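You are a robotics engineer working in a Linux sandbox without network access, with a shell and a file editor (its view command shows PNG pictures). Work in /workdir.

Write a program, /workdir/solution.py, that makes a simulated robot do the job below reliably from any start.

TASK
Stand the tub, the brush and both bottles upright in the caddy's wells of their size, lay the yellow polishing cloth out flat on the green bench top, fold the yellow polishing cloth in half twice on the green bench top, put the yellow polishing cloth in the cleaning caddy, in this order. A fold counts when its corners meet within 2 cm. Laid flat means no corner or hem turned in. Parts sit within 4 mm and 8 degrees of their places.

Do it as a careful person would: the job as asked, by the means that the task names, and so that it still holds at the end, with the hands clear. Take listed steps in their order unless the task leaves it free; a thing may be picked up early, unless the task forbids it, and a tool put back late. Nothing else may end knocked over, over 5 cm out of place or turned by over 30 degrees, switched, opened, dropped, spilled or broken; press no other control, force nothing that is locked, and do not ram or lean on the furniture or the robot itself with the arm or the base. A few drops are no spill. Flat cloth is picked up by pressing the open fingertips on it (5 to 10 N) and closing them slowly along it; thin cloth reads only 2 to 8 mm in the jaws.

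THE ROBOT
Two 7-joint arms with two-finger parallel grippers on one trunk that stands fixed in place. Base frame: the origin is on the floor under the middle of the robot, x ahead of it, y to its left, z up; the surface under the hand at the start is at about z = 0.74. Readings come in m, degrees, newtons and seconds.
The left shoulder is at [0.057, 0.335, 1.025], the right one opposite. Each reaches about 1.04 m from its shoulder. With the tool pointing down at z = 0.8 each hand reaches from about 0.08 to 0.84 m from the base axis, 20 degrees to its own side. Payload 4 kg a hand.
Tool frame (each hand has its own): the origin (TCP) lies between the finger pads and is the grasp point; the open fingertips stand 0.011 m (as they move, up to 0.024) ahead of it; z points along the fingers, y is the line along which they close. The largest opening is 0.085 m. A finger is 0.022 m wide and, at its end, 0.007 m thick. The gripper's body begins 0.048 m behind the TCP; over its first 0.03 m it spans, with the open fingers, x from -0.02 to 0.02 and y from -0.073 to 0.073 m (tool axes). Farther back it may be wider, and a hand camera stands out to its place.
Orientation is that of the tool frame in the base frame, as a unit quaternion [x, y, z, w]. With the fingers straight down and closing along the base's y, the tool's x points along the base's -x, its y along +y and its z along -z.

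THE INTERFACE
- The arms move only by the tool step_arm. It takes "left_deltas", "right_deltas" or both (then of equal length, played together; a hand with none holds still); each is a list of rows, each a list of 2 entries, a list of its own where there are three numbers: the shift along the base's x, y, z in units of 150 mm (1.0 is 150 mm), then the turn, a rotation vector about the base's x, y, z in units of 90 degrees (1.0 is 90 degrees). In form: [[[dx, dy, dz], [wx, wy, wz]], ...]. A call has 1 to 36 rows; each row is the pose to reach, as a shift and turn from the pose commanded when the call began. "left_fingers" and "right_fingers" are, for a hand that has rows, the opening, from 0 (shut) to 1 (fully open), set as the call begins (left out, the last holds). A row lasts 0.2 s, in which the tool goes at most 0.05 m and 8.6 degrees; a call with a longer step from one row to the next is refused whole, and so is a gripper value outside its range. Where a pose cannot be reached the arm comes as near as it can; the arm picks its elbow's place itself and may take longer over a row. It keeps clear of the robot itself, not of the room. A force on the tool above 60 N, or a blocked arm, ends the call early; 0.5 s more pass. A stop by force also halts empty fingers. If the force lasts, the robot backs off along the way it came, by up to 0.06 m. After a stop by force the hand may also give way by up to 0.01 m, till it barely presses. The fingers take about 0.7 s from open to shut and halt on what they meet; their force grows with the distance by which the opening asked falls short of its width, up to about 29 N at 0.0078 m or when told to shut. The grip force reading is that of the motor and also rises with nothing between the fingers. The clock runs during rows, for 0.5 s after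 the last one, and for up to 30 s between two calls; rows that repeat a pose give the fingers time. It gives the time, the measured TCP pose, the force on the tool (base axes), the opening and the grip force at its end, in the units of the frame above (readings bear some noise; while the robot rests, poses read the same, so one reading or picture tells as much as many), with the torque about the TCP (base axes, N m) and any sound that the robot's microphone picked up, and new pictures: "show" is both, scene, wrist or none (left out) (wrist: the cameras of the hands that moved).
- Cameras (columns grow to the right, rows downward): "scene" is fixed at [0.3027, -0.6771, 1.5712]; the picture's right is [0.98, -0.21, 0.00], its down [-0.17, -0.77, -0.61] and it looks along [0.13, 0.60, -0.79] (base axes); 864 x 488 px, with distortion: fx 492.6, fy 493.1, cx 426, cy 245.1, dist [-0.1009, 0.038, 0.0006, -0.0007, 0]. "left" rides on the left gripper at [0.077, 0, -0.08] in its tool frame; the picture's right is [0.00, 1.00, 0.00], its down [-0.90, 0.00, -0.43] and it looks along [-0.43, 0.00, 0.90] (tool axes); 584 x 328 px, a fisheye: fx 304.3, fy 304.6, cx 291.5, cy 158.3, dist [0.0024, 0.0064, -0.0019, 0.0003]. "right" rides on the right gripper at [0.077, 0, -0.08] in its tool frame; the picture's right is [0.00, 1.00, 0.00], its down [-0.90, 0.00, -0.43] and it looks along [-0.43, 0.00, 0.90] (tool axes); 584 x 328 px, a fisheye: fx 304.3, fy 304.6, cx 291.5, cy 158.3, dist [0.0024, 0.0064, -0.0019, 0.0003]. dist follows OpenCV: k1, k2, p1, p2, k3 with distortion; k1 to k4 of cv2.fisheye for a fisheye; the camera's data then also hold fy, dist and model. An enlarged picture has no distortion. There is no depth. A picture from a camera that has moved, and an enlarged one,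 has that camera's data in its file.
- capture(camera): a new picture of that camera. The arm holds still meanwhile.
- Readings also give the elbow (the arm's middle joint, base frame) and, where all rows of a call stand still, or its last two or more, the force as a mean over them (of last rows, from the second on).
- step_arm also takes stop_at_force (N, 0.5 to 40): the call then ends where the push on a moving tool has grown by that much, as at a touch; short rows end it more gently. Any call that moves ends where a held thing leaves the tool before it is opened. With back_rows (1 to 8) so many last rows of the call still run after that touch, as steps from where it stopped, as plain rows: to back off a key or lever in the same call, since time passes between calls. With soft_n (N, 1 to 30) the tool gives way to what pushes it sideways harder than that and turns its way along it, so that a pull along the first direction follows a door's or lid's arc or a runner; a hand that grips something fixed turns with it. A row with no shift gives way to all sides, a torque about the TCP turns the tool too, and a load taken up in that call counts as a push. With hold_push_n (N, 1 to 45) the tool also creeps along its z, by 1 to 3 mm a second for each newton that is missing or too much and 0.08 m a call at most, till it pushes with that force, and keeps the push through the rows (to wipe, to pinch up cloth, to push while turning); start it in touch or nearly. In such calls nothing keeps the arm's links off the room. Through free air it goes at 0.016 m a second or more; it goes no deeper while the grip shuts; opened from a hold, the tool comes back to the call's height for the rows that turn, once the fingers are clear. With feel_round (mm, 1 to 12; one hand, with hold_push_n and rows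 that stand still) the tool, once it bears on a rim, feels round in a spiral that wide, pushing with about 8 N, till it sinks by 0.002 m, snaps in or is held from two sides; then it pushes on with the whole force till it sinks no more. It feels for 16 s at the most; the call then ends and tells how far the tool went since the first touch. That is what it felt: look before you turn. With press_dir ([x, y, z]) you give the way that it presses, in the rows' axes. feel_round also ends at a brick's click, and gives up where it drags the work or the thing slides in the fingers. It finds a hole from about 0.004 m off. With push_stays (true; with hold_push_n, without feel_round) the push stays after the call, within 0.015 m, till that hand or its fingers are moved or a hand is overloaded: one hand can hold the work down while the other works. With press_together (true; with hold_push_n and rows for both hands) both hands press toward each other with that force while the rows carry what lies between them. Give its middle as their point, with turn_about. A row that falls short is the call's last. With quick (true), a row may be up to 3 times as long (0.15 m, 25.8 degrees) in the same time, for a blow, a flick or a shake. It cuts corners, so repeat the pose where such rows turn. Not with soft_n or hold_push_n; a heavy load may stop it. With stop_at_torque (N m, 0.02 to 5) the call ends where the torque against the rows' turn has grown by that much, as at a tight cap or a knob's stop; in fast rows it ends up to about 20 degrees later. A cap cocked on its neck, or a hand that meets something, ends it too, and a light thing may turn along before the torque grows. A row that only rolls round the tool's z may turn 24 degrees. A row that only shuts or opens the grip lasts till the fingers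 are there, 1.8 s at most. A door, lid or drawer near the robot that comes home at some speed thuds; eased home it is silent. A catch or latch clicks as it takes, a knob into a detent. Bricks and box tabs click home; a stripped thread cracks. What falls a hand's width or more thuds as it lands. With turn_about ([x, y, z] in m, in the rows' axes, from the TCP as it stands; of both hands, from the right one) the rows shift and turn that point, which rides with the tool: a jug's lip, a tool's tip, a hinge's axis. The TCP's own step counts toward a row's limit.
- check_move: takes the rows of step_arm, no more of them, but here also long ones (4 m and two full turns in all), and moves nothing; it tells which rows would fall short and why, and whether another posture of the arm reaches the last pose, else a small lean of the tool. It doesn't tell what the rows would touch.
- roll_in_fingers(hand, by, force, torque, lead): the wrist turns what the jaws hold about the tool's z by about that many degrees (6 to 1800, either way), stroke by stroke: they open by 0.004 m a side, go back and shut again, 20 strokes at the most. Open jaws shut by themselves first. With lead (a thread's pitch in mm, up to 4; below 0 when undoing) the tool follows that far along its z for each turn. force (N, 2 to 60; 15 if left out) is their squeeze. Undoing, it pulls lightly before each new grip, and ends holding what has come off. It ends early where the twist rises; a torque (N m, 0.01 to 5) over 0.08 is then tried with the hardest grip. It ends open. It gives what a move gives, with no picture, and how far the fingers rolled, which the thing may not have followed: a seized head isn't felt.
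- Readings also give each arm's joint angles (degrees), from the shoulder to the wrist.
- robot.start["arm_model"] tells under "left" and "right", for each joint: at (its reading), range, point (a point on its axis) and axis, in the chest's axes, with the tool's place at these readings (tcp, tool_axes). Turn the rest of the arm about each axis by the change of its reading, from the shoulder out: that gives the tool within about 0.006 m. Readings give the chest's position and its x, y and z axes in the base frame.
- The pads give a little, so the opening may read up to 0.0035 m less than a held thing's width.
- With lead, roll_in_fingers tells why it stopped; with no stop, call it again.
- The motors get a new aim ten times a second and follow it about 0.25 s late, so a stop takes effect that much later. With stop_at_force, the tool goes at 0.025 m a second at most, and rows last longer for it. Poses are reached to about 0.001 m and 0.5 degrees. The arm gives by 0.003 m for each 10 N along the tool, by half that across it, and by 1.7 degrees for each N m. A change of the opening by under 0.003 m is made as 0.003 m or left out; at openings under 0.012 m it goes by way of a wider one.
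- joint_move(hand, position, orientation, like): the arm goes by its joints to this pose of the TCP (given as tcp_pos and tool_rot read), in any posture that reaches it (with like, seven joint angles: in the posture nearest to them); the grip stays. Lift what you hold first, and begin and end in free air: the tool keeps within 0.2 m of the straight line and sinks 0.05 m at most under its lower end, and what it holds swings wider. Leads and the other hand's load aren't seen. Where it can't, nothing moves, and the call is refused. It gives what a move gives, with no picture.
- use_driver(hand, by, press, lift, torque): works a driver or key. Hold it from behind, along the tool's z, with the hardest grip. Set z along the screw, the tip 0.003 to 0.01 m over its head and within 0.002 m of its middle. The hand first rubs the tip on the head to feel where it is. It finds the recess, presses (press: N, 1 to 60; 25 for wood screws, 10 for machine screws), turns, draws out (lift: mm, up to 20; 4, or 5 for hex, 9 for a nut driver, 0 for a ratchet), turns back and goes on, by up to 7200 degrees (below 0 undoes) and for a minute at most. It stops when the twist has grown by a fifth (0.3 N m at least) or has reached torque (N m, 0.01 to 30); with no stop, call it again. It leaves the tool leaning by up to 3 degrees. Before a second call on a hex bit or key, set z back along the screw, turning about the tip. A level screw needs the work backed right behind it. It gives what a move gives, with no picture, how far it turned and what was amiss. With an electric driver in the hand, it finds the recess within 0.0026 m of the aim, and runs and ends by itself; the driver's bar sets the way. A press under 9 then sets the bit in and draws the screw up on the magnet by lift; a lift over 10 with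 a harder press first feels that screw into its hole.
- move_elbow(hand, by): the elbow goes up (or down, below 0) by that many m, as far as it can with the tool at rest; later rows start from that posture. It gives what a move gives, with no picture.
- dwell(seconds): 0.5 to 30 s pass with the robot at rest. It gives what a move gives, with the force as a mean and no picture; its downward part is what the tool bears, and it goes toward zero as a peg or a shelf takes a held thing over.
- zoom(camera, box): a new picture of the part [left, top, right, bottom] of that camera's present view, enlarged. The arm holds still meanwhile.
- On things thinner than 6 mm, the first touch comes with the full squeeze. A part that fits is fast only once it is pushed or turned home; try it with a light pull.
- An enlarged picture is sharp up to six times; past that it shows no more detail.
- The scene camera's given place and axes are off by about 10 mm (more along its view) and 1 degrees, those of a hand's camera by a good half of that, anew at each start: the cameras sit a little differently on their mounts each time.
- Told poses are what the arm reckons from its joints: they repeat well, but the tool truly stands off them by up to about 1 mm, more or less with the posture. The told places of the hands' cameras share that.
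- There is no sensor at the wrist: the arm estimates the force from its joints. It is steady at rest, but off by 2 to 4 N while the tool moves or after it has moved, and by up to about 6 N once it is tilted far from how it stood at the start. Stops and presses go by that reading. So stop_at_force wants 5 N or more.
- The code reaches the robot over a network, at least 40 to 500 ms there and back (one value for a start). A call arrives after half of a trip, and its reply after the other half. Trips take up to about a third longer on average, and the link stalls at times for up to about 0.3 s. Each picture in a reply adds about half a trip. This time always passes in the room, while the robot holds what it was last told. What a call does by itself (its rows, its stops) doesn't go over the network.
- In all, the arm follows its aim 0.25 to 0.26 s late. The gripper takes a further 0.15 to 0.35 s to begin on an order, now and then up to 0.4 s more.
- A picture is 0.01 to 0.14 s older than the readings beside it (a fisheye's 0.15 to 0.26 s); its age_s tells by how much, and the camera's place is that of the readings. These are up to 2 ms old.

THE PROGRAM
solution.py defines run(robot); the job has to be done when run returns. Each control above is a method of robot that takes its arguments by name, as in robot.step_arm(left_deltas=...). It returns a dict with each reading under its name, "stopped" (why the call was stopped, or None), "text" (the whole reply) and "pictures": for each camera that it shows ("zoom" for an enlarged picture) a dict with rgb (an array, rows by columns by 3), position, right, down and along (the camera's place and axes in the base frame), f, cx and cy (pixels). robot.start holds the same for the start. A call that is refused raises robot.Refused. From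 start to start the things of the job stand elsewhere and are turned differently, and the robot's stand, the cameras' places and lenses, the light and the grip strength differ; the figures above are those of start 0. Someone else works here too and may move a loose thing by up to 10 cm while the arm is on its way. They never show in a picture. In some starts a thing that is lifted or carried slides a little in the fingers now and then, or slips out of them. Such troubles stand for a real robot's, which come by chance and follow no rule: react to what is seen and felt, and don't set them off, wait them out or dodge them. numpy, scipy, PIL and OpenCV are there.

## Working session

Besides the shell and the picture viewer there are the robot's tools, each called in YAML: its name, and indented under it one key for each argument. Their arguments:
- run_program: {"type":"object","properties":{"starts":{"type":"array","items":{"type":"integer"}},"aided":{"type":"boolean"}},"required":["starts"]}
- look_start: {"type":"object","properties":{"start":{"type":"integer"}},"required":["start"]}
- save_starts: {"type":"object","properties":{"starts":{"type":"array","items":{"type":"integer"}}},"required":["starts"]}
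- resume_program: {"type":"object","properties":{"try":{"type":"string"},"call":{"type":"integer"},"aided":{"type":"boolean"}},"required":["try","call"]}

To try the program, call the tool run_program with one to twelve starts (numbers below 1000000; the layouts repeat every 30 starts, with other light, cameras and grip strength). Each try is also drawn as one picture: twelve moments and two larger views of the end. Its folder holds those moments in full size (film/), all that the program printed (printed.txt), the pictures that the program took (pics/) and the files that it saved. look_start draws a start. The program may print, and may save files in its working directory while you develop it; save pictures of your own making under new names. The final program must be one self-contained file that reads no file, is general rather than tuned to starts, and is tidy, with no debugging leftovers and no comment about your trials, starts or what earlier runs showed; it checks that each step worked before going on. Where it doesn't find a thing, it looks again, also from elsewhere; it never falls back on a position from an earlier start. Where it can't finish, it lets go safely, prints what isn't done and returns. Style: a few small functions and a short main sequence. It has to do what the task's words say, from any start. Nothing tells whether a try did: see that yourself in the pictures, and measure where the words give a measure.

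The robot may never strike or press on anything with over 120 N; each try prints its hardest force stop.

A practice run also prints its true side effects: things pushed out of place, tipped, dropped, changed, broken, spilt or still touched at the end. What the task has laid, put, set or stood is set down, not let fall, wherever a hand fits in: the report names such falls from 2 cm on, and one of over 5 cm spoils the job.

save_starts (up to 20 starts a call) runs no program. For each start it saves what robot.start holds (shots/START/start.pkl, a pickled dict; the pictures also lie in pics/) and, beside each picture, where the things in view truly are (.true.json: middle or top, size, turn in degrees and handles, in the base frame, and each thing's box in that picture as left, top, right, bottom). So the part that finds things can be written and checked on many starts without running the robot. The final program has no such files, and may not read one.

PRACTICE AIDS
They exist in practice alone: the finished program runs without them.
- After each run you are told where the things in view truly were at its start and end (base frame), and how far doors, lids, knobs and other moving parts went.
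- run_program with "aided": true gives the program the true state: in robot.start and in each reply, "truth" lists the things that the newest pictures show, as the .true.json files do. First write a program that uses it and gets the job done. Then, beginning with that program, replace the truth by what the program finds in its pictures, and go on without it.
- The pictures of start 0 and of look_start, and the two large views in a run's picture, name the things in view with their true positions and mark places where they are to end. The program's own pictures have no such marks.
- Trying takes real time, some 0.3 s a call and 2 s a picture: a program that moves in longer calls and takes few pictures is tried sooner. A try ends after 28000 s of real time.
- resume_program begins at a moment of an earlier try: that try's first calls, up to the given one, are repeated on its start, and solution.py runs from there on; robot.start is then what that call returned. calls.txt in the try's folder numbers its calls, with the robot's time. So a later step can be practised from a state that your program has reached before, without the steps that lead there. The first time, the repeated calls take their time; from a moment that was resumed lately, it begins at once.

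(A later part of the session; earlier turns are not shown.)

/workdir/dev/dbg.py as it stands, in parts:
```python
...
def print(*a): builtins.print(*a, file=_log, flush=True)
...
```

run_program:
  starts: [120,121,122,123,130,134,136,138,139,140,145,149]
  aided: true

```text
start 120: the program ran to its end; ended at 841 s after 319 calls; force stops 0; side effects: none; picture: runs/042_start120/film.png
truly, at the start (base frame, m): cleaning caddy middle [0.538, 0.09, 0.754], turned -91.0 degrees; green swab tub middle [0.362, 0.18, 0.78], turned -91.0 degrees; blue screen spray middle [0.361, 0.05, 0.792], turned -91.0 degrees; red keyboard brush middle [0.361, 0.112, 0.78], turned -91.0 degrees; orange dropper bottle middle [0.36, -0.008, 0.779], turned -91.0 degrees; yellow polishing cloth middle [0.495, -0.337, 0.759], its own corners [[0.562, -0.36, 0.741], [0.572, -0.266, 0.741], [0.405, -0.354, 0.741], [0.491, -0.463, 0.741]], 25% lying open; green bench top top [0.63, -0.355, 0.74], turned -90.0 degrees; cleaning caddy top [0.539, 0.124, 0.744], turned -91.0 degrees; bottle tray middle [0.361, 0.092, 0.744], turned -91.0 degrees
truly, at the end (base frame, m): cleaning caddy middle [0.538, 0.09, 0.754], turned -91.0 degrees; green swab tub middle [0.611, -0.022, 0.78], turned -91.0 degrees; blue screen spray middle [0.548, -0.021, 0.792], turned -91.0 degrees; red keyboard brush middle [0.493, -0.019, 0.78], turned -91.0 degrees; orange dropper bottle middle [0.447, -0.019, 0.779], turned -91.0 degrees; yellow polishing cloth middle [0.488, -0.224, 0.744], its own corners [[0.318, -0.238, 0.745], [0.321, -0.245, 0.758], [0.61, -0.345, 0.751], [0.605, -0.305, 0.741]], 50% lying open; green bench top top [0.63, -0.355, 0.74], turned -90.0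 degrees; cleaning caddy top [0.538, 0.124, 0.744], turned -91.0 degrees; bottle tray middle [0.361, 0.092, 0.744], turned -91.0 degrees

start 121: the program ran to its end; ended at 487 s after 197 calls; force stops 0; side effects: none; picture: runs/042_start121/film.png
truly, at the start (base frame, m): cleaning caddy middle [0.447, 0.107, 0.754], turned -92.0 degrees; green swab tub middle [0.26, 0.197, 0.78], turned -94.0 degrees; blue screen spray middle [0.251, 0.067, 0.792], turned -94.0 degrees; red keyboard brush middle [0.255, 0.129, 0.78], turned -94.0 degrees; orange dropper bottle middle [0.248, 0.009, 0.779], turned -94.0 degrees; yellow polishing cloth middle [0.395, -0.287, 0.759], its own corners [[0.462, -0.31, 0.741], [0.472, -0.216, 0.741], [0.305, -0.304, 0.741], [0.391, -0.413, 0.741]], 25% lying open; green bench top top [0.53, -0.305, 0.74], turned -90.0 degrees; cleaning caddy top [0.448, 0.141, 0.744], turned -92.0 degrees; bottle tray middle [0.254, 0.109, 0.744], turned -94.0 degrees
truly, at the end (base frame, m): cleaning caddy middle [0.447, 0.107, 0.754], turned -92.0 degrees; green swab tub middle [0.52, -0.004, 0.78], turned -95.0 degrees; blue screen spray middle [0.456, -0.002, 0.792], turned -94.0 degrees; red keyboard brush middle [0.402, 0.0, 0.78], turned -94.0 degrees; orange dropper bottle middle [0.356, 0.001, 0.779], turned -94.0 degrees; yellow polishing cloth middle [0.481, 0.157, 0.752], its own corners [[0.55, 0.088, 0.769], [0.543, 0.088, 0.776], [0.543, 0.08, 0.766], [0.55, 0.095, 0.76]], 24% lying open; green bench top top [0.53, -0.305, 0.74], turned -90.0 degrees; cleaning caddy top [0.448, 0.141, 0.744], turned -92.0 degrees; bottle tray middle [0.254, 0.109, 0.744], turned -94.0 degrees

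start 122: the program ran to its end; ended at 494 s after 197 calls; force stops 0; side effects: none; picture: runs/042_start122/film.png
truly, at the start (base frame, m): cleaning caddy middle [0.489, 0.108, 0.754], turned -89.0 degrees; green swab tub middle [0.318, 0.208, 0.78], turned -90.0 degrees; blue screen spray middle [0.318, 0.078, 0.792], turned -90.0 degrees; red keyboard brush middle [0.318, 0.14, 0.78], turned -90.0 degrees; orange dropper bottle middle [0.318, 0.02, 0.779], turned -90.0 degrees; yellow polishing cloth middle [0.445, -0.287, 0.759], its own corners [[0.512, -0.31, 0.741], [0.522, -0.216, 0.741], [0.355, -0.304, 0.741], [0.441, -0.413, 0.741]], 25% lying open; green bench top top [0.58, -0.305, 0.74], turned -90.0 degrees; cleaning caddy top [0.488, 0.142, 0.744], turned -89.0 degrees; bottle tray middle [0.318, 0.12, 0.744], turned -90.0 degrees
truly, at the end (base frame, m): cleaning caddy middle [0.489, 0.108, 0.754], turned -89.0 degrees; green swab tub middle [0.566, -0.001, 0.78], turned -90.0 degrees; blue screen spray middle [0.502, -0.002, 0.792], turned -90.0 degrees; red keyboard brush middle [0.447, -0.002, 0.78], turned -90.0 degrees; orange dropper bottle middle [0.402, -0.004, 0.779], turned -90.0 degrees; yellow polishing cloth middle [0.52, 0.15, 0.752], its own corners [[0.592, 0.084, 0.763], [0.591, 0.081, 0.768], [0.587, 0.073, 0.76], [0.592, 0.087, 0.76]], 23% lying open; green bench top top [0.58, -0.305, 0.74], turned -90.0 degrees; cleaning caddy top [0.488, 0.142, 0.744], turned -89.0 degrees; bottle tray middle [0.318, 0.12, 0.744], turned -90.0 degrees

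start 123: the program ran to its end; ended at 425 s after 194 calls; force stops 0; side effects: none; picture: runs/042_start123/film.png
truly, at the start (base frame, m): cleaning caddy middle [0.553, 0.17, 0.754], turned -91.0 degrees; green swab tub middle [0.356, 0.254, 0.78], turned -90.0 degrees; blue screen spray middle [0.357, 0.124, 0.792], turned -90.0 degrees; red keyboard brush middle [0.357, 0.186, 0.78], turned -90.0 degrees; orange dropper bottle middle [0.358, 0.066, 0.779], turned -90.0 degrees; yellow polishing cloth middle [0.495, -0.237, 0.759], its own corners [[0.562, -0.26, 0.741], [0.572, -0.166, 0.741], [0.405, -0.254, 0.741], [0.491, -0.363, 0.741]], 25% lying open; green bench top top [0.63, -0.255, 0.74], turned -90.0 degrees; cleaning caddy top [0.554, 0.204, 0.744], turned -91.0 degrees; bottle tray middle [0.357, 0.166, 0.744], turned -90.0 degrees
truly, at the end (base frame, m): cleaning caddy middle [0.553, 0.17, 0.754], turned -91.0 degrees; green swab tub middle [0.628, 0.058, 0.78], turned -90.0 degrees; blue screen spray middle [0.563, 0.06, 0.792], turned -90.0 degrees; red keyboard brush middle [0.509, 0.061, 0.78], turned -90.0 degrees; orange dropper bottle middle [0.463, 0.061, 0.779], turned -90.0 degrees; yellow polishing cloth middle [0.582, 0.211, 0.75], its own corners [[0.649, 0.126, 0.746], [0.646, 0.136, 0.751], [0.651, 0.137, 0.76], [0.649, 0.135, 0.745]], 25% lying open; green bench top top [0.63, -0.255, 0.74], turned -90.0 degrees; cleaning caddy top [0.554, 0.204, 0.744], turned -91.0 degrees; bottle tray middle [0.357, 0.166, 0.744], turned -90.0 degrees

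start 130: the program ran to its end; ended at 509 s after 197 calls; force stops 0; side effects: none; picture: runs/042_start130/film.png
truly, at the start (base frame, m): cleaning caddy middle [0.437, 0.266, 0.754], turned -90.0 degrees; green swab tub middle [0.263, 0.325, 0.78], turned -89.0 degrees; blue screen spray middle [0.265, 0.195, 0.792], turned -89.0 degrees; red keyboard brush middle [0.264, 0.257, 0.78], turned -89.0 degrees; orange dropper bottle middle [0.266, 0.137, 0.779], turned -89.0 degrees; yellow polishing cloth middle [0.395, -0.187, 0.759], its own corners [[0.462, -0.21, 0.741], [0.472, -0.116, 0.741], [0.305, -0.204, 0.741], [0.391, -0.313, 0.741]], 25% lying open; green bench top top [0.53, -0.205, 0.74], turned -90.0 degrees; cleaning caddy top [0.437, 0.3, 0.744], turned -90.0 degrees; bottle tray middle [0.264, 0.237, 0.744], turned -89.0 degrees
truly, at the end (base frame, m): cleaning caddy middle [0.437, 0.266, 0.754], turned -90.0 degrees; green swab tub middle [0.513, 0.155, 0.78], turned -89.0 degrees; blue screen spray middle [0.449, 0.155, 0.792], turned -93.0 degrees; red keyboard brush middle [0.395, 0.156, 0.78], turned -89.0 degrees; orange dropper bottle middle [0.349, 0.155, 0.779], turned -89.0 degrees; yellow polishing cloth middle [0.477, 0.311, 0.755], its own corners [[0.541, 0.231, 0.769], [0.538, 0.229, 0.772], [0.533, 0.226, 0.756], [0.54, 0.255, 0.745]], 24% lying open; green bench top top [0.53, -0.205, 0.74], turned -90.0 degrees; cleaning caddy top [0.437, 0.3, 0.744], turned -90.0 degrees; bottle tray middle [0.264, 0.237, 0.744], turned -89.0 degrees

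start 134: the program ran to its end; ended at 591 s after 245 calls; force stops 0; side effects: none; picture: runs/042_start134/film.png
truly, at the start (base frame, m): cleaning caddy middle [0.444, 0.074, 0.754], turned -91.0 degrees; green swab tub middle [0.265, 0.16, 0.78], turned -96.0 degrees; blue screen spray middle [0.251, 0.03, 0.792], turned -96.0 degrees; red keyboard brush middle [0.257, 0.092, 0.78], turned -96.0 degrees; orange dropper bottle middle [0.244, -0.027, 0.779], turned -96.0 degrees; yellow polishing cloth middle [0.395, -0.337, 0.759], its own corners [[0.462, -0.36, 0.741], [0.472, -0.266, 0.741], [0.305, -0.354, 0.741], [0.391, -0.463, 0.741]], 25% lying open; green bench top top [0.53, -0.355, 0.74], turned -90.0 degrees; cleaning caddy top [0.445, 0.108, 0.744], turned -91.0 degrees; bottle tray middle [0.255, 0.072, 0.744], turned -96.0 degrees
truly, at the end (base frame, m): cleaning caddy middle [0.444, 0.074, 0.754], turned -91.0 degrees; green swab tub middle [0.52, -0.038, 0.78], turned -96.0 degrees; blue screen spray middle [0.455, -0.035, 0.792], turned -83.0 degrees; red keyboard brush middle [0.402, -0.037, 0.78], turned -96.0 degrees; orange dropper bottle middle [0.356, -0.036, 0.779], turned -96.0 degrees; yellow polishing cloth middle [0.476, 0.121, 0.752], its own corners [[0.547, 0.048, 0.76], [0.548, 0.056, 0.769], [0.54, 0.047, 0.757], [0.548, 0.061, 0.761]], 24% lying open; green bench top top [0.53, -0.355, 0.74], turned -90.0 degrees; cleaning caddy top [0.445, 0.108, 0.744], turned -91.0 degrees; bottle tray middle [0.255, 0.072, 0.744], turned -96.0 degrees

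start 136: the program ran to its end; ended at 490 s after 197 calls; force stops 0; side effects: none; picture: runs/042_start136/film.png
truly, at the start (base frame, m): cleaning caddy middle [0.449, 0.189, 0.754], turned -92.0 degrees; green swab tub middle [0.268, 0.269, 0.78], turned -97.0 degrees; blue screen spray middle [0.253, 0.14, 0.792], turned -97.0 degrees; red keyboard brush middle [0.26, 0.202, 0.78], turned -97.0 degrees; orange dropper bottle middle [0.247, 0.083, 0.779], turned -97.0 degrees; yellow polishing cloth middle [0.395, -0.237, 0.759], its own corners [[0.462, -0.26, 0.741], [0.472, -0.166, 0.741], [0.305, -0.254, 0.741], [0.391, -0.363, 0.741]], 25% lying open; green bench top top [0.53, -0.255, 0.74], turned -90.0 degrees; cleaning caddy top [0.45, 0.223, 0.744], turned -92.0 degrees; bottle tray middle [0.258, 0.182, 0.744], turned -97.0 degrees
truly, at the end (base frame, m): cleaning caddy middle [0.448, 0.189, 0.754], turned -92.0 degrees; green swab tub middle [0.521, 0.076, 0.78], turned -97.0 degrees; blue screen spray middle [0.457, 0.079, 0.792], turned -97.0 degrees; red keyboard brush middle [0.403, 0.08, 0.78], turned -97.0 degrees; orange dropper bottle middle [0.357, 0.081, 0.779], turned -96.0 degrees; yellow polishing cloth middle [0.486, 0.236, 0.751], its own corners [[0.551, 0.167, 0.768], [0.543, 0.175, 0.785], [0.542, 0.166, 0.778], [0.551, 0.17, 0.761]], 23% lying open; green bench top top [0.53, -0.255, 0.74], turned -90.0 degrees; cleaning caddy top [0.449, 0.223, 0.744], turned -92.0 degrees; bottle tray middle [0.258, 0.182, 0.744], turned -97.0 degrees

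start 138: the program ran to its end; ended at 457 s after 194 calls; force stops 0; side effects: none; picture: runs/042_start138/film.png
truly, at the start (base frame, m): cleaning caddy middle [0.495, 0.184, 0.754], turned -93.0 degrees; green swab tub middle [0.319, 0.273, 0.78], turned -95.0 degrees; blue screen spray middle [0.308, 0.144, 0.792], turned -95.0 degrees; red keyboard brush middle [0.313, 0.206, 0.78], turned -95.0 degrees; orange dropper bottle middle [0.304, 0.086, 0.779], turned -95.0 degrees; yellow polishing cloth middle [0.445, -0.237, 0.759], its own corners [[0.512, -0.26, 0.741], [0.522, -0.166, 0.741], [0.355, -0.254, 0.741], [0.441, -0.363, 0.741]], 25% lying open; green bench top top [0.58, -0.255, 0.74], turned -90.0 degrees; cleaning caddy top [0.496, 0.218, 0.744], turned -93.0 degrees; bottle tray middle [0.312, 0.186, 0.744], turned -95.0 degrees
truly, at the end (base frame, m): cleaning caddy middle [0.495, 0.184, 0.754], turned -93.0 degrees; green swab tub middle [0.566, 0.07, 0.78], turned -95.0 degrees; blue screen spray middle [0.502, 0.073, 0.792], turned -95.0 degrees; red keyboard brush middle [0.448, 0.075, 0.78], turned -95.0 degrees; orange dropper bottle middle [0.402, 0.078, 0.779], turned -95.0 degrees; yellow polishing cloth middle [0.527, 0.229, 0.749], its own corners [[0.597, 0.159, 0.768], [0.596, 0.162, 0.774], [0.591, 0.159, 0.762], [0.597, 0.161, 0.762]], 25% lying open; green bench top top [0.58, -0.255, 0.74], turned -90.0 degrees; cleaning caddy top [0.496, 0.218, 0.744], turned -93.0 degrees; bottle tray middle [0.312, 0.186, 0.744], turned -95.0 degrees

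start 139: the program ran to its end; ended at 451 s after 197 calls; force stops 0; side effects: none; picture: runs/042_start139/film.png
truly, at the start (base frame, m): cleaning caddy middle [0.545, 0.138, 0.754], turned -92.0 degrees; green swab tub middle [0.369, 0.236, 0.78], turned -91.0 degrees; blue screen spray middle [0.367, 0.106, 0.792], turned -91.0 degrees; red keyboard brush middle [0.368, 0.168, 0.78], turned -91.0 degrees; orange dropper bottle middle [0.366, 0.048, 0.779], turned -91.0 degrees; yellow polishing cloth middle [0.495, -0.287, 0.759], its own corners [[0.562, -0.31, 0.741], [0.572, -0.216, 0.741], [0.405, -0.304, 0.741], [0.491, -0.413, 0.741]], 25% lying open; green bench top top [0.63, -0.305, 0.74], turned -90.0 degrees; cleaning caddy top [0.547, 0.172, 0.744], turned -92.0 degrees; bottle tray middle [0.368, 0.148, 0.744], turned -91.0 degrees
truly, at the end (base frame, m): cleaning caddy middle [0.545, 0.138, 0.754], turned -92.0 degrees; green swab tub middle [0.617, 0.026, 0.78], turned -91.0 degrees; blue screen spray middle [0.554, 0.027, 0.792], turned -91.0 degrees; red keyboard brush middle [0.499, 0.031, 0.78], turned -91.0 degrees; orange dropper bottle middle [0.453, 0.033, 0.779], turned -91.0 degrees; yellow polishing cloth middle [0.58, 0.183, 0.751], its own corners [[0.648, 0.115, 0.765], [0.643, 0.115, 0.772], [0.64, 0.106, 0.763], [0.648, 0.12, 0.762]], 24% lying open; green bench top top [0.63, -0.305, 0.74], turned -90.0 degrees; cleaning caddy top [0.547, 0.172, 0.744], turned -92.0 degrees; bottle tray middle [0.368, 0.148, 0.744], turned -91.0 degrees

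start 140: the program ran to its end; ended at 511 s after 195 calls; force stops 0; side effects: none; picture: runs/042_start140/film.png
truly, at the start (base frame, m): cleaning caddy middle [0.499, 0.206, 0.754], turned -90.0 degrees; green swab tub middle [0.305, 0.243, 0.78], turned -85.0 degrees; blue screen spray middle [0.315, 0.114, 0.792], turned -85.0 degrees; red keyboard brush middle [0.31, 0.175, 0.78], turned -85.0 degrees; orange dropper bottle middle [0.319, 0.056, 0.779], turned -85.0 degrees; yellow polishing cloth middle [0.445, -0.237, 0.759], its own corners [[0.512, -0.26, 0.741], [0.522, -0.166, 0.741], [0.355, -0.254, 0.741], [0.441, -0.363, 0.741]], 25% lying open; green bench top top [0.58, -0.255, 0.74], turned -90.0 degrees; cleaning caddy top [0.499, 0.24, 0.744], turned -90.0 degrees; bottle tray middle [0.312, 0.155, 0.744], turned -85.0 degrees
truly, at the end (base frame, m): cleaning caddy middle [0.499, 0.206, 0.754], turned -90.0 degrees; green swab tub middle [0.574, 0.095, 0.78], turned -86.0 degrees; blue screen spray middle [0.509, 0.096, 0.792], turned -85.0 degrees; red keyboard brush middle [0.456, 0.097, 0.78], turned -86.0 degrees; orange dropper bottle middle [0.41, 0.096, 0.779], turned -86.0 degrees; yellow polishing cloth middle [0.536, 0.253, 0.753], its own corners [[0.602, 0.18, 0.768], [0.597, 0.185, 0.776], [0.594, 0.182, 0.761], [0.602, 0.185, 0.763]], 21% lying open; green bench top top [0.58, -0.255, 0.74], turned -90.0 degrees; cleaning caddy top [0.499, 0.24, 0.744], turned -90.0 degrees; bottle tray middle [0.312, 0.155, 0.744], turned -85.0 degrees

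start 145: the program ran to its end; ended at 470 s after 198 calls; force stops 0; side effects: none; picture: runs/042_start145/film.png
truly, at the start (base frame, m): cleaning caddy middle [0.496, 0.08, 0.754], turned -89.0 degrees; green swab tub middle [0.318, 0.171, 0.78], turned -98.0 degrees; blue screen spray middle [0.301, 0.042, 0.792], turned -98.0 degrees; red keyboard brush middle [0.309, 0.104, 0.78], turned -98.0 degrees; orange dropper bottle middle [0.293, -0.015, 0.779], turned -98.0 degrees; yellow polishing cloth middle [0.445, -0.337, 0.759], its own corners [[0.512, -0.36, 0.741], [0.522, -0.266, 0.741], [0.355, -0.354, 0.741], [0.441, -0.463, 0.741]], 25% lying open; green bench top top [0.58, -0.355, 0.74], turned -90.0 degrees; cleaning caddy top [0.496, 0.114, 0.744], turned -89.0 degrees; bottle tray middle [0.306, 0.084, 0.744], turned -98.0 degrees
truly, at the end (base frame, m): cleaning caddy middle [0.496, 0.08, 0.754], turned -89.0 degrees; green swab tub middle [0.574, -0.03, 0.78], turned -96.0 degrees; blue screen spray middle [0.51, -0.03, 0.792], turned -98.0 degrees; red keyboard brush middle [0.456, -0.03, 0.78], turned -97.0 degrees; orange dropper bottle middle [0.409, -0.031, 0.779], turned -97.0 degrees; yellow polishing cloth middle [0.536, 0.129, 0.753], its own corners [[0.6, 0.052, 0.766], [0.595, 0.052, 0.772], [0.589, 0.047, 0.762], [0.6, 0.056, 0.762]], 24% lying open; green bench top top [0.58, -0.355, 0.74], turned -90.0 degrees; cleaning caddy top [0.496, 0.114, 0.744], turned -89.0 degrees; bottle tray middle [0.306, 0.084, 0.744], turned -98.0 degrees

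start 149: the program ran to its end; ended at 495 s after 194 calls; force stops 0; side effects: none; picture: runs/042_start149/film.png
truly, at the start (base frame, m): cleaning caddy middle [0.545, 0.229, 0.754], turned -92.0 degrees; green swab tub middle [0.354, 0.311, 0.78], turned -87.0 degrees; blue screen spray middle [0.361, 0.182, 0.792], turned -87.0 degrees; red keyboard brush middle [0.358, 0.243, 0.78], turned -87.0 degrees; orange dropper bottle middle [0.365, 0.124, 0.779], turned -87.0 degrees; yellow polishing cloth middle [0.495, -0.187, 0.759], its own corners [[0.562, -0.21, 0.741], [0.572, -0.116, 0.741], [0.405, -0.204, 0.741], [0.491, -0.313, 0.741]], 25% lying open; green bench top top [0.63, -0.205, 0.74], turned -90.0 degrees; cleaning caddy top [0.546, 0.263, 0.744], turned -92.0 degrees; bottle tray middle [0.359, 0.223, 0.744], turned -87.0 degrees
truly, at the end (base frame, m): cleaning caddy middle [0.545, 0.229, 0.754], turned -92.0 degrees; green swab tub middle [0.618, 0.116, 0.78], turned -86.0 degrees; blue screen spray middle [0.553, 0.118, 0.792], turned -91.0 degrees; red keyboard brush middle [0.5, 0.12, 0.78], turned -94.0 degrees; orange dropper bottle middle [0.454, 0.122, 0.779], turned -96.0 degrees; yellow polishing cloth middle [0.584, 0.271, 0.753], its own corners [[0.646, 0.197, 0.768], [0.644, 0.191, 0.771], [0.642, 0.187, 0.757], [0.648, 0.206, 0.767]], 24% lying open; green bench top top [0.63, -0.205, 0.74], turned -90.0 degrees; cleaning caddy top [0.546, 0.263, 0.744], turned -92.0 degrees; bottle tray middle [0.359, 0.223, 0.744], turned -87.0 degrees
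```

```bash
cd /workdir; cat > dev/t_run.py <<'E'
import re,glob,sys,numpy as np
for d in sorted(glob.glob(f'/workdir/runs/{sys.argv[1]}_start*'),key=lambda d:int(d.split('start')[1])):
    if len(sys.argv)>2 and d.split('start')[1] not in sys.argv[2].split(','): continue
    print('==',d.split('start')[1])
    for l in open(d+'/log.txt'):
        if re.match(r'RESULT after|Trying|Not done|The items|REFUSED|RESULT CRASH|RESULT   (aim|in caddy)',l) or 'TEXT' in l and not 'as much as was asked' in l: print('  ',l.strip().replace('RESULT ','').replace('TRUE open','T')[:190])
E
python3 dev/t_run.py 042 | grep -v "after 0\|in caddy\|The items\| aim"
```

```text
== 120
   after 1 31 [282 264 195 280] [23 17 12 23] T 0.64 top 0.771 edges [301, 203, 162, 250] diag [314, 316] z [0, 0, 12, 24]
   TEXT ['stopped in row 6 (right hand): the arm was blocked; the commanded pose is now the measured one']
   after 1 32 [198 295 261 248] [16 17  6  3] T 0.63 top 0.769 edges [217, 184, 165, 271] diag [318, 261] z [2, 9, 2, 0]
   TEXT ['stopped in row 36 (right hand): the arm was blocked; the commanded pose is now the measured one']
   Trying again: stopped in row 36 (right hand): the arm was blocked; the commanded pose is now the measured one
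   after 1 33 [ 60 275 115 324] [25 14 25 29] T 0.26 top 0.801 edges [181, 257, 67, 116] diag [293, 103] z [0, 20, 25, 0]
   TEXT ['stopped in row 5 (left hand): the held thing left the tool; the commanded pose is now the measured one']
   Trying again: stopped in row 5 (left hand): the held thing left the tool; the commanded pose is now the measured one
   after 1 36 [112 210 271 399] [  7  22 113  34] T 0.3 top 0.799 edges [190, 102, 241, 171] diag [343, 103] z [4, 2, 0, 0]
   after 1 37 [198 244 272 284] [12 15 10 18] T 0.64 top 0.774 edges [171, 216, 213, 294] diag [332, 300] z [0, 20, 0, 0]
   after 1 38 [251 317 238 278] [11 14  2  8] T 0.74 top 0.762 edges [215, 304, 155, 275] diag [344, 340] z [1, 20, 0, 0]
   Trying again: a pinch took no cloth
   after 1 41 [254 299 237 275] [ 7  6  9 10] T 0.72 top 0.771 edges [218, 310, 249, 280] diag [387, 363] z [2, 10, 0, 12]
   after 1 42 [275 253 302 282] [13  7 42 17] T 0.77 top 0.773 edges [265, 230, 265, 200] diag [319, 361] z [0, 10, 0, 16]
   after 2 43 [278 306 308 224] [ 9  4 20 14] T 0.77 top 0.767 edges [298, 303, 250, 178] diag [335, 377] z [6, 13, 0, 13]
   after 2 44 [307 287 307 300] [ 5  4 25 10] T 0.9 top 0.768 edges [301, 284, 269, 291] diag [391, 418] z [5, 12, 12, 7]
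   after 2 45 [311 302 308 295] [7 3 7 6] T 0.94 top 0.76 edges [306, 299, 291, 295] diag [424, 418] z [3, 14, 19, 7]
   Not done: laying out, folding and stowing the cloth (the cloth's steps kept failing).
== 121
   after 1 31 [294 298 313 311] [7 4 7 5] T 0.94 top 0.768 edges [311, 315, 273, 295] diag [419, 423] z [0, 0, 27, 0]
   after 2 32 [314 310 311 314] [1 8 7 3] T 1.0 top 0.753 edges [309, 314, 305, 316] diag [444, 435] z [0, 0, 6, 0]
   after 3 35 [312 154 320 157] [1 6 5 1] T 0.52 top 0.755 edges [6, 317, 6, 317] diag [322, 312] z [0, 0, 0, 0]
   after 4 38 [157 158 157 161] [1 2 4 2] T 0.27 top 0.758 edges [6, 12, 9, 17] diag [18, 14] z [0, 12, 17, 0]
   after 5 42 [170 152 160 146] [9 6 4 4] T 0.24 top 0.778 edges [11, 9, 12, 17] diag [11, 18] z [28, 35, 25, 19]
== 122
   after 1 31 [297 303 311 312] [3 3 8 4] T 0.95 top 0.756 edges [310, 314, 298, 298] diag [440, 423] z [0, 0, 13, 0]
   after 2 32 [314 311 310 312] [2 5 5 3] T 0.99 top 0.752 edges [311, 312, 306, 314] diag [443, 435] z [0, 1, 7, 0]
   after 3 35 [312 155 319 156] [1 5 5 1] T 0.52 top 0.752 edges [6, 316, 5, 317] diag [321, 312] z [0, 2, 1, 0]
   after 4 38 [159 157 156 157] [1 2 2 2] T 0.27 top 0.758 edges [5, 9, 1, 12] diag [10, 11] z [2, 11, 12, 0]
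   after 5 42 [171 143 157 150] [8 4 3 4] T 0.23 top 0.774 edges [4, 5, 12, 14] diag [12, 10] z [22, 27, 19, 19]
== 123
   after 1 30 [297 309 312 309] [5 4 6 3] T 0.96 top 0.753 edges [306, 313, 306, 297] diag [439, 425] z [0, 0, 2, 0]
   after 2 31 [313 311 310 313] [7 6 6 3] T 0.99 top 0.751 edges [310, 313, 304, 310] diag [439, 435] z [0, 0, 2, 0]
   after 3 34 [156 311 154 319] [1 0 6 5] T 0.52 top 0.756 edges [7, 317, 8, 314] diag [318, 313] z [0, 3, 6, 0]
   after 4 37 [160 155 155 156] [3 2 3 5] T 0.27 top 0.758 edges [7, 7, 8, 12] diag [10, 9] z [1, 4, 11, 0]
   after 5 41 [167 154 157 157] [5 6 6 5] T 0.25 top 0.771 edges [9, 11, 10, 15] diag [17, 6] z [5, 10, 19, 4]
== 130
   after 1 31 [302 309 312 308] [5 4 5 6] T 0.95 top 0.755 edges [308, 315, 300, 299] diag [438, 426] z [0, 0, 10, 0]
   after 2 32 [313 311 311 311] [4 7 7 3] T 0.99 top 0.752 edges [308, 313, 306, 312] diag [440, 435] z [0, 0, 6, 0]
   after 3 35 [157 315 155 316] [1 2 4 4] T 0.52 top 0.753 edges [6, 315, 5, 316] diag [319, 311] z [0, 0, 0, 0]
   after 4 38 [159 157 156 158] [2 2 3 1] T 0.27 top 0.758 edges [6, 11, 7, 15] diag [14, 14] z [2, 13, 14, 0]
   after 5 42 [167 151 161 150] [3 3 4 2] T 0.24 top 0.792 edges [33, 4, 17, 31] diag [16, 37] z [28, 31, 15, 4]
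== 134
   TEXT ['stopped in row 4 (left hand): the held thing left the tool; the commanded pose is now the measured one']
   Trying again: stopped in row 4 (left hand): the held thing left the tool; the commanded pose is now the measured one
   TEXT ['stopped in row 5 (left hand): the held thing left the tool; the commanded pose is now the measured one']
   Trying again: stopped in row 5 (left hand): the held thing left the tool; the commanded pose is now the measured one
   after 1 43 [306 267 309 318] [32  7  5 10] T 0.9 top 0.767 edges [311, 305, 210, 256] diag [319, 425] z [5, 0, 11, 0]
   Trying again: a pinch took no cloth
   after 1 44 [305 291 297 302] [48  9  4 10] T 0.88 top 0.768 edges [300, 296, 216, 254] diag [302, 429] z [1, 0, 10, 0]
   after 2 45 [315 311 304 297] [5 9 4 3] T 0.97 top 0.755 edges [295, 305, 306, 312] diag [430, 431] z [0, 0, 3, 0]
   after 3 48 [150 313 158 316] [6 3 6 6] T 0.51 top 0.758 edges [8, 316, 4, 316] diag [318, 314] z [3, 0, 0, 0]
   after 4 51 [155 157 159 157] [2 4 2 4] T 0.27 top 0.765 edges [7, 11, 4, 11] diag [9, 12] z [2, 12, 11, 0]
   after 5 55 [161 146 163 147] [8 4 5 4] T 0.24 top 0.776 edges [13, 12, 17, 16] diag [7, 9] z [19, 28, 16, 20]
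== 136
   after 1 31 [286 293 317 309] [14  4  9  6] T 0.92 top 0.76 edges [313, 316, 281, 298] diag [435, 418] z [0, 0, 16, 0]
   after 2 32 [313 310 312 312] [1 6 7 2] T 1.0 top 0.751 edges [307, 314, 306, 316] diag [442, 436] z [0, 0, 9, 0]
   after 3 35 [157 312 154 321] [1 1 7 6] T 0.51 top 0.756 edges [6, 317, 7, 319] diag [324, 312] z [0, 0, 0, 0]
   after 4 38 [158 165 157 162] [2 2 2 2] T 0.28 top 0.758 edges [6, 21, 4, 21] diag [21, 23] z [2, 10, 11, 0]
   after 5 42 [164 147 161 147] [2 7 9 2] T 0.23 top 0.785 edges [7, 20, 11, 19] diag [13, 25] z [27, 44, 37, 20]
== 138
   after 1 30 [295 306 311 310] [3 4 8 4] T 0.95 top 0.753 edges [308, 314, 301, 299] diag [441, 423] z [0, 0, 0, 0]
   after 2 31 [312 309 311 311] [3 7 7 3] T 0.99 top 0.751 edges [308, 314, 305, 312] diag [441, 434] z [0, 0, 0, 0]
   after 3 34 [157 313 154 317] [1 1 5 4] T 0.52 top 0.755 edges [6, 316, 7, 315] diag [319, 312] z [0, 3, 4, 0]
   after 4 37 [158 154 155 159] [1 2 3 3] T 0.27 top 0.757 edges [7, 12, 9, 11] diag [13, 14] z [2, 14, 10, 0]
   after 5 41 [160 153 160 155] [4 2 5 3] T 0.25 top 0.774 edges [6, 6, 13, 6] diag [8, 12] z [27, 33, 21, 21]
== 139
   after 1 31 [297 305 312 309] [9 5 7 5] T 0.95 top 0.756 edges [309, 313, 288, 297] diag [430, 423] z [0, 0, 15, 0]
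   after 2 32 [314 310 309 311] [2 6 8 3] T 0.98 top 0.753 edges [307, 310, 306, 315] diag [439, 436] z [1, 0, 12, 0]
   after 3 35 [156 311 153 318] [1 1 6 6] T 0.51 top 0.755 edges [6, 315, 6, 318] diag [321, 312] z [0, 0, 0, 0]
   after 4 38 [156 157 156 155] [1 2 2 3] T 0.26 top 0.761 edges [5, 15, 3, 15] diag [15, 16] z [1, 16, 15, 0]
   after 5 42 [167 160 158 139] [8 3 2 3] T 0.24 top 0.78 edges [5, 8, 13, 16] diag [12, 12] z [24, 31, 22, 21]
== 140
   after 1 30 [297 304 314 314] [4 4 7 6] T 0.96 top 0.76 edges [314, 314, 302, 291] diag [439, 424] z [0, 0, 10, 0]
   after 2 31 [313 310 313 313] [4 5 7 4] T 0.98 top 0.75 edges [309, 314, 307, 311] diag [442, 435] z [0, 0, 2, 0]
   after 3 34 [157 314 154 319] [1 1 5 6] T 0.52 top 0.756 edges [8, 318, 7, 316] diag [322, 311] z [0, 0, 0, 0]
   after 4 37 [157 156 156 160] [1 2 5 1] T 0.27 top 0.758 edges [9, 14, 7, 12] diag [14, 17] z [2, 16, 12, 0]
   TEXT ['stopped in row 1 (right hand): the held thing left the tool; the commanded pose is now the measured one']
   after 5 41 [159 131 165 134] [3 4 9 5] T 0.21 top 0.779 edges [7, 10, 15, 8] diag [10, 13] z [27, 35, 20, 22]
== 145
   after 1 31 [302 227 287 306] [ 7  4  6 13] T 0.79 top 0.764 edges [297, 287, 171, 268] diag [312, 395] z [0, 0, 1, 0]
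   after 2 32 [315 306 303 307] [4 6 5 3] T 0.97 top 0.752 edges [305, 303, 305, 312] diag [434, 431] z [0, 0, 3, 0]
   after 3 35 [155 309 154 317] [ 2  2 10  6] T 0.51 top 0.757 edges [6, 316, 7, 316] diag [319, 313] z [0, 0, 0, 0]
   after 4 38 [162 160 155 158] [5 4 5 1] T 0.27 top 0.759 edges [6, 15, 9, 16] diag [16, 18] z [1, 16, 14, 0]
   after 5 42 [165 138 165 142] [3 3 4 3] T 0.24 top 0.773 edges [5, 7, 12, 14] diag [12, 11] z [25, 31, 21, 21]
== 149
   after 1 30 [289 290 312 313] [4 4 6 6] T 0.92 top 0.763 edges [309, 309, 291, 283] diag [425, 415] z [12, 0, 22, 0]
   after 2 31 [313 306 310 312] [3 5 6 3] T 0.98 top 0.753 edges [308, 312, 307, 310] diag [439, 434] z [2, 0, 0, 0]
   after 3 34 [311 154 317 156] [1 6 5 2] T 0.51 top 0.756 edges [7, 317, 5, 314] diag [318, 313] z [0, 0, 2, 0]
   after 4 37 [160 157 155 158] [3 2 4 1] T 0.27 top 0.757 edges [7, 11, 7, 12] diag [11, 15] z [1, 11, 11, 0]
   after 5 41 [172 149 162 142] [3 6 5 3] T 0.24 top 0.777 edges [9, 7, 14, 22] diag [15, 16] z [27, 30, 16, 26]
```

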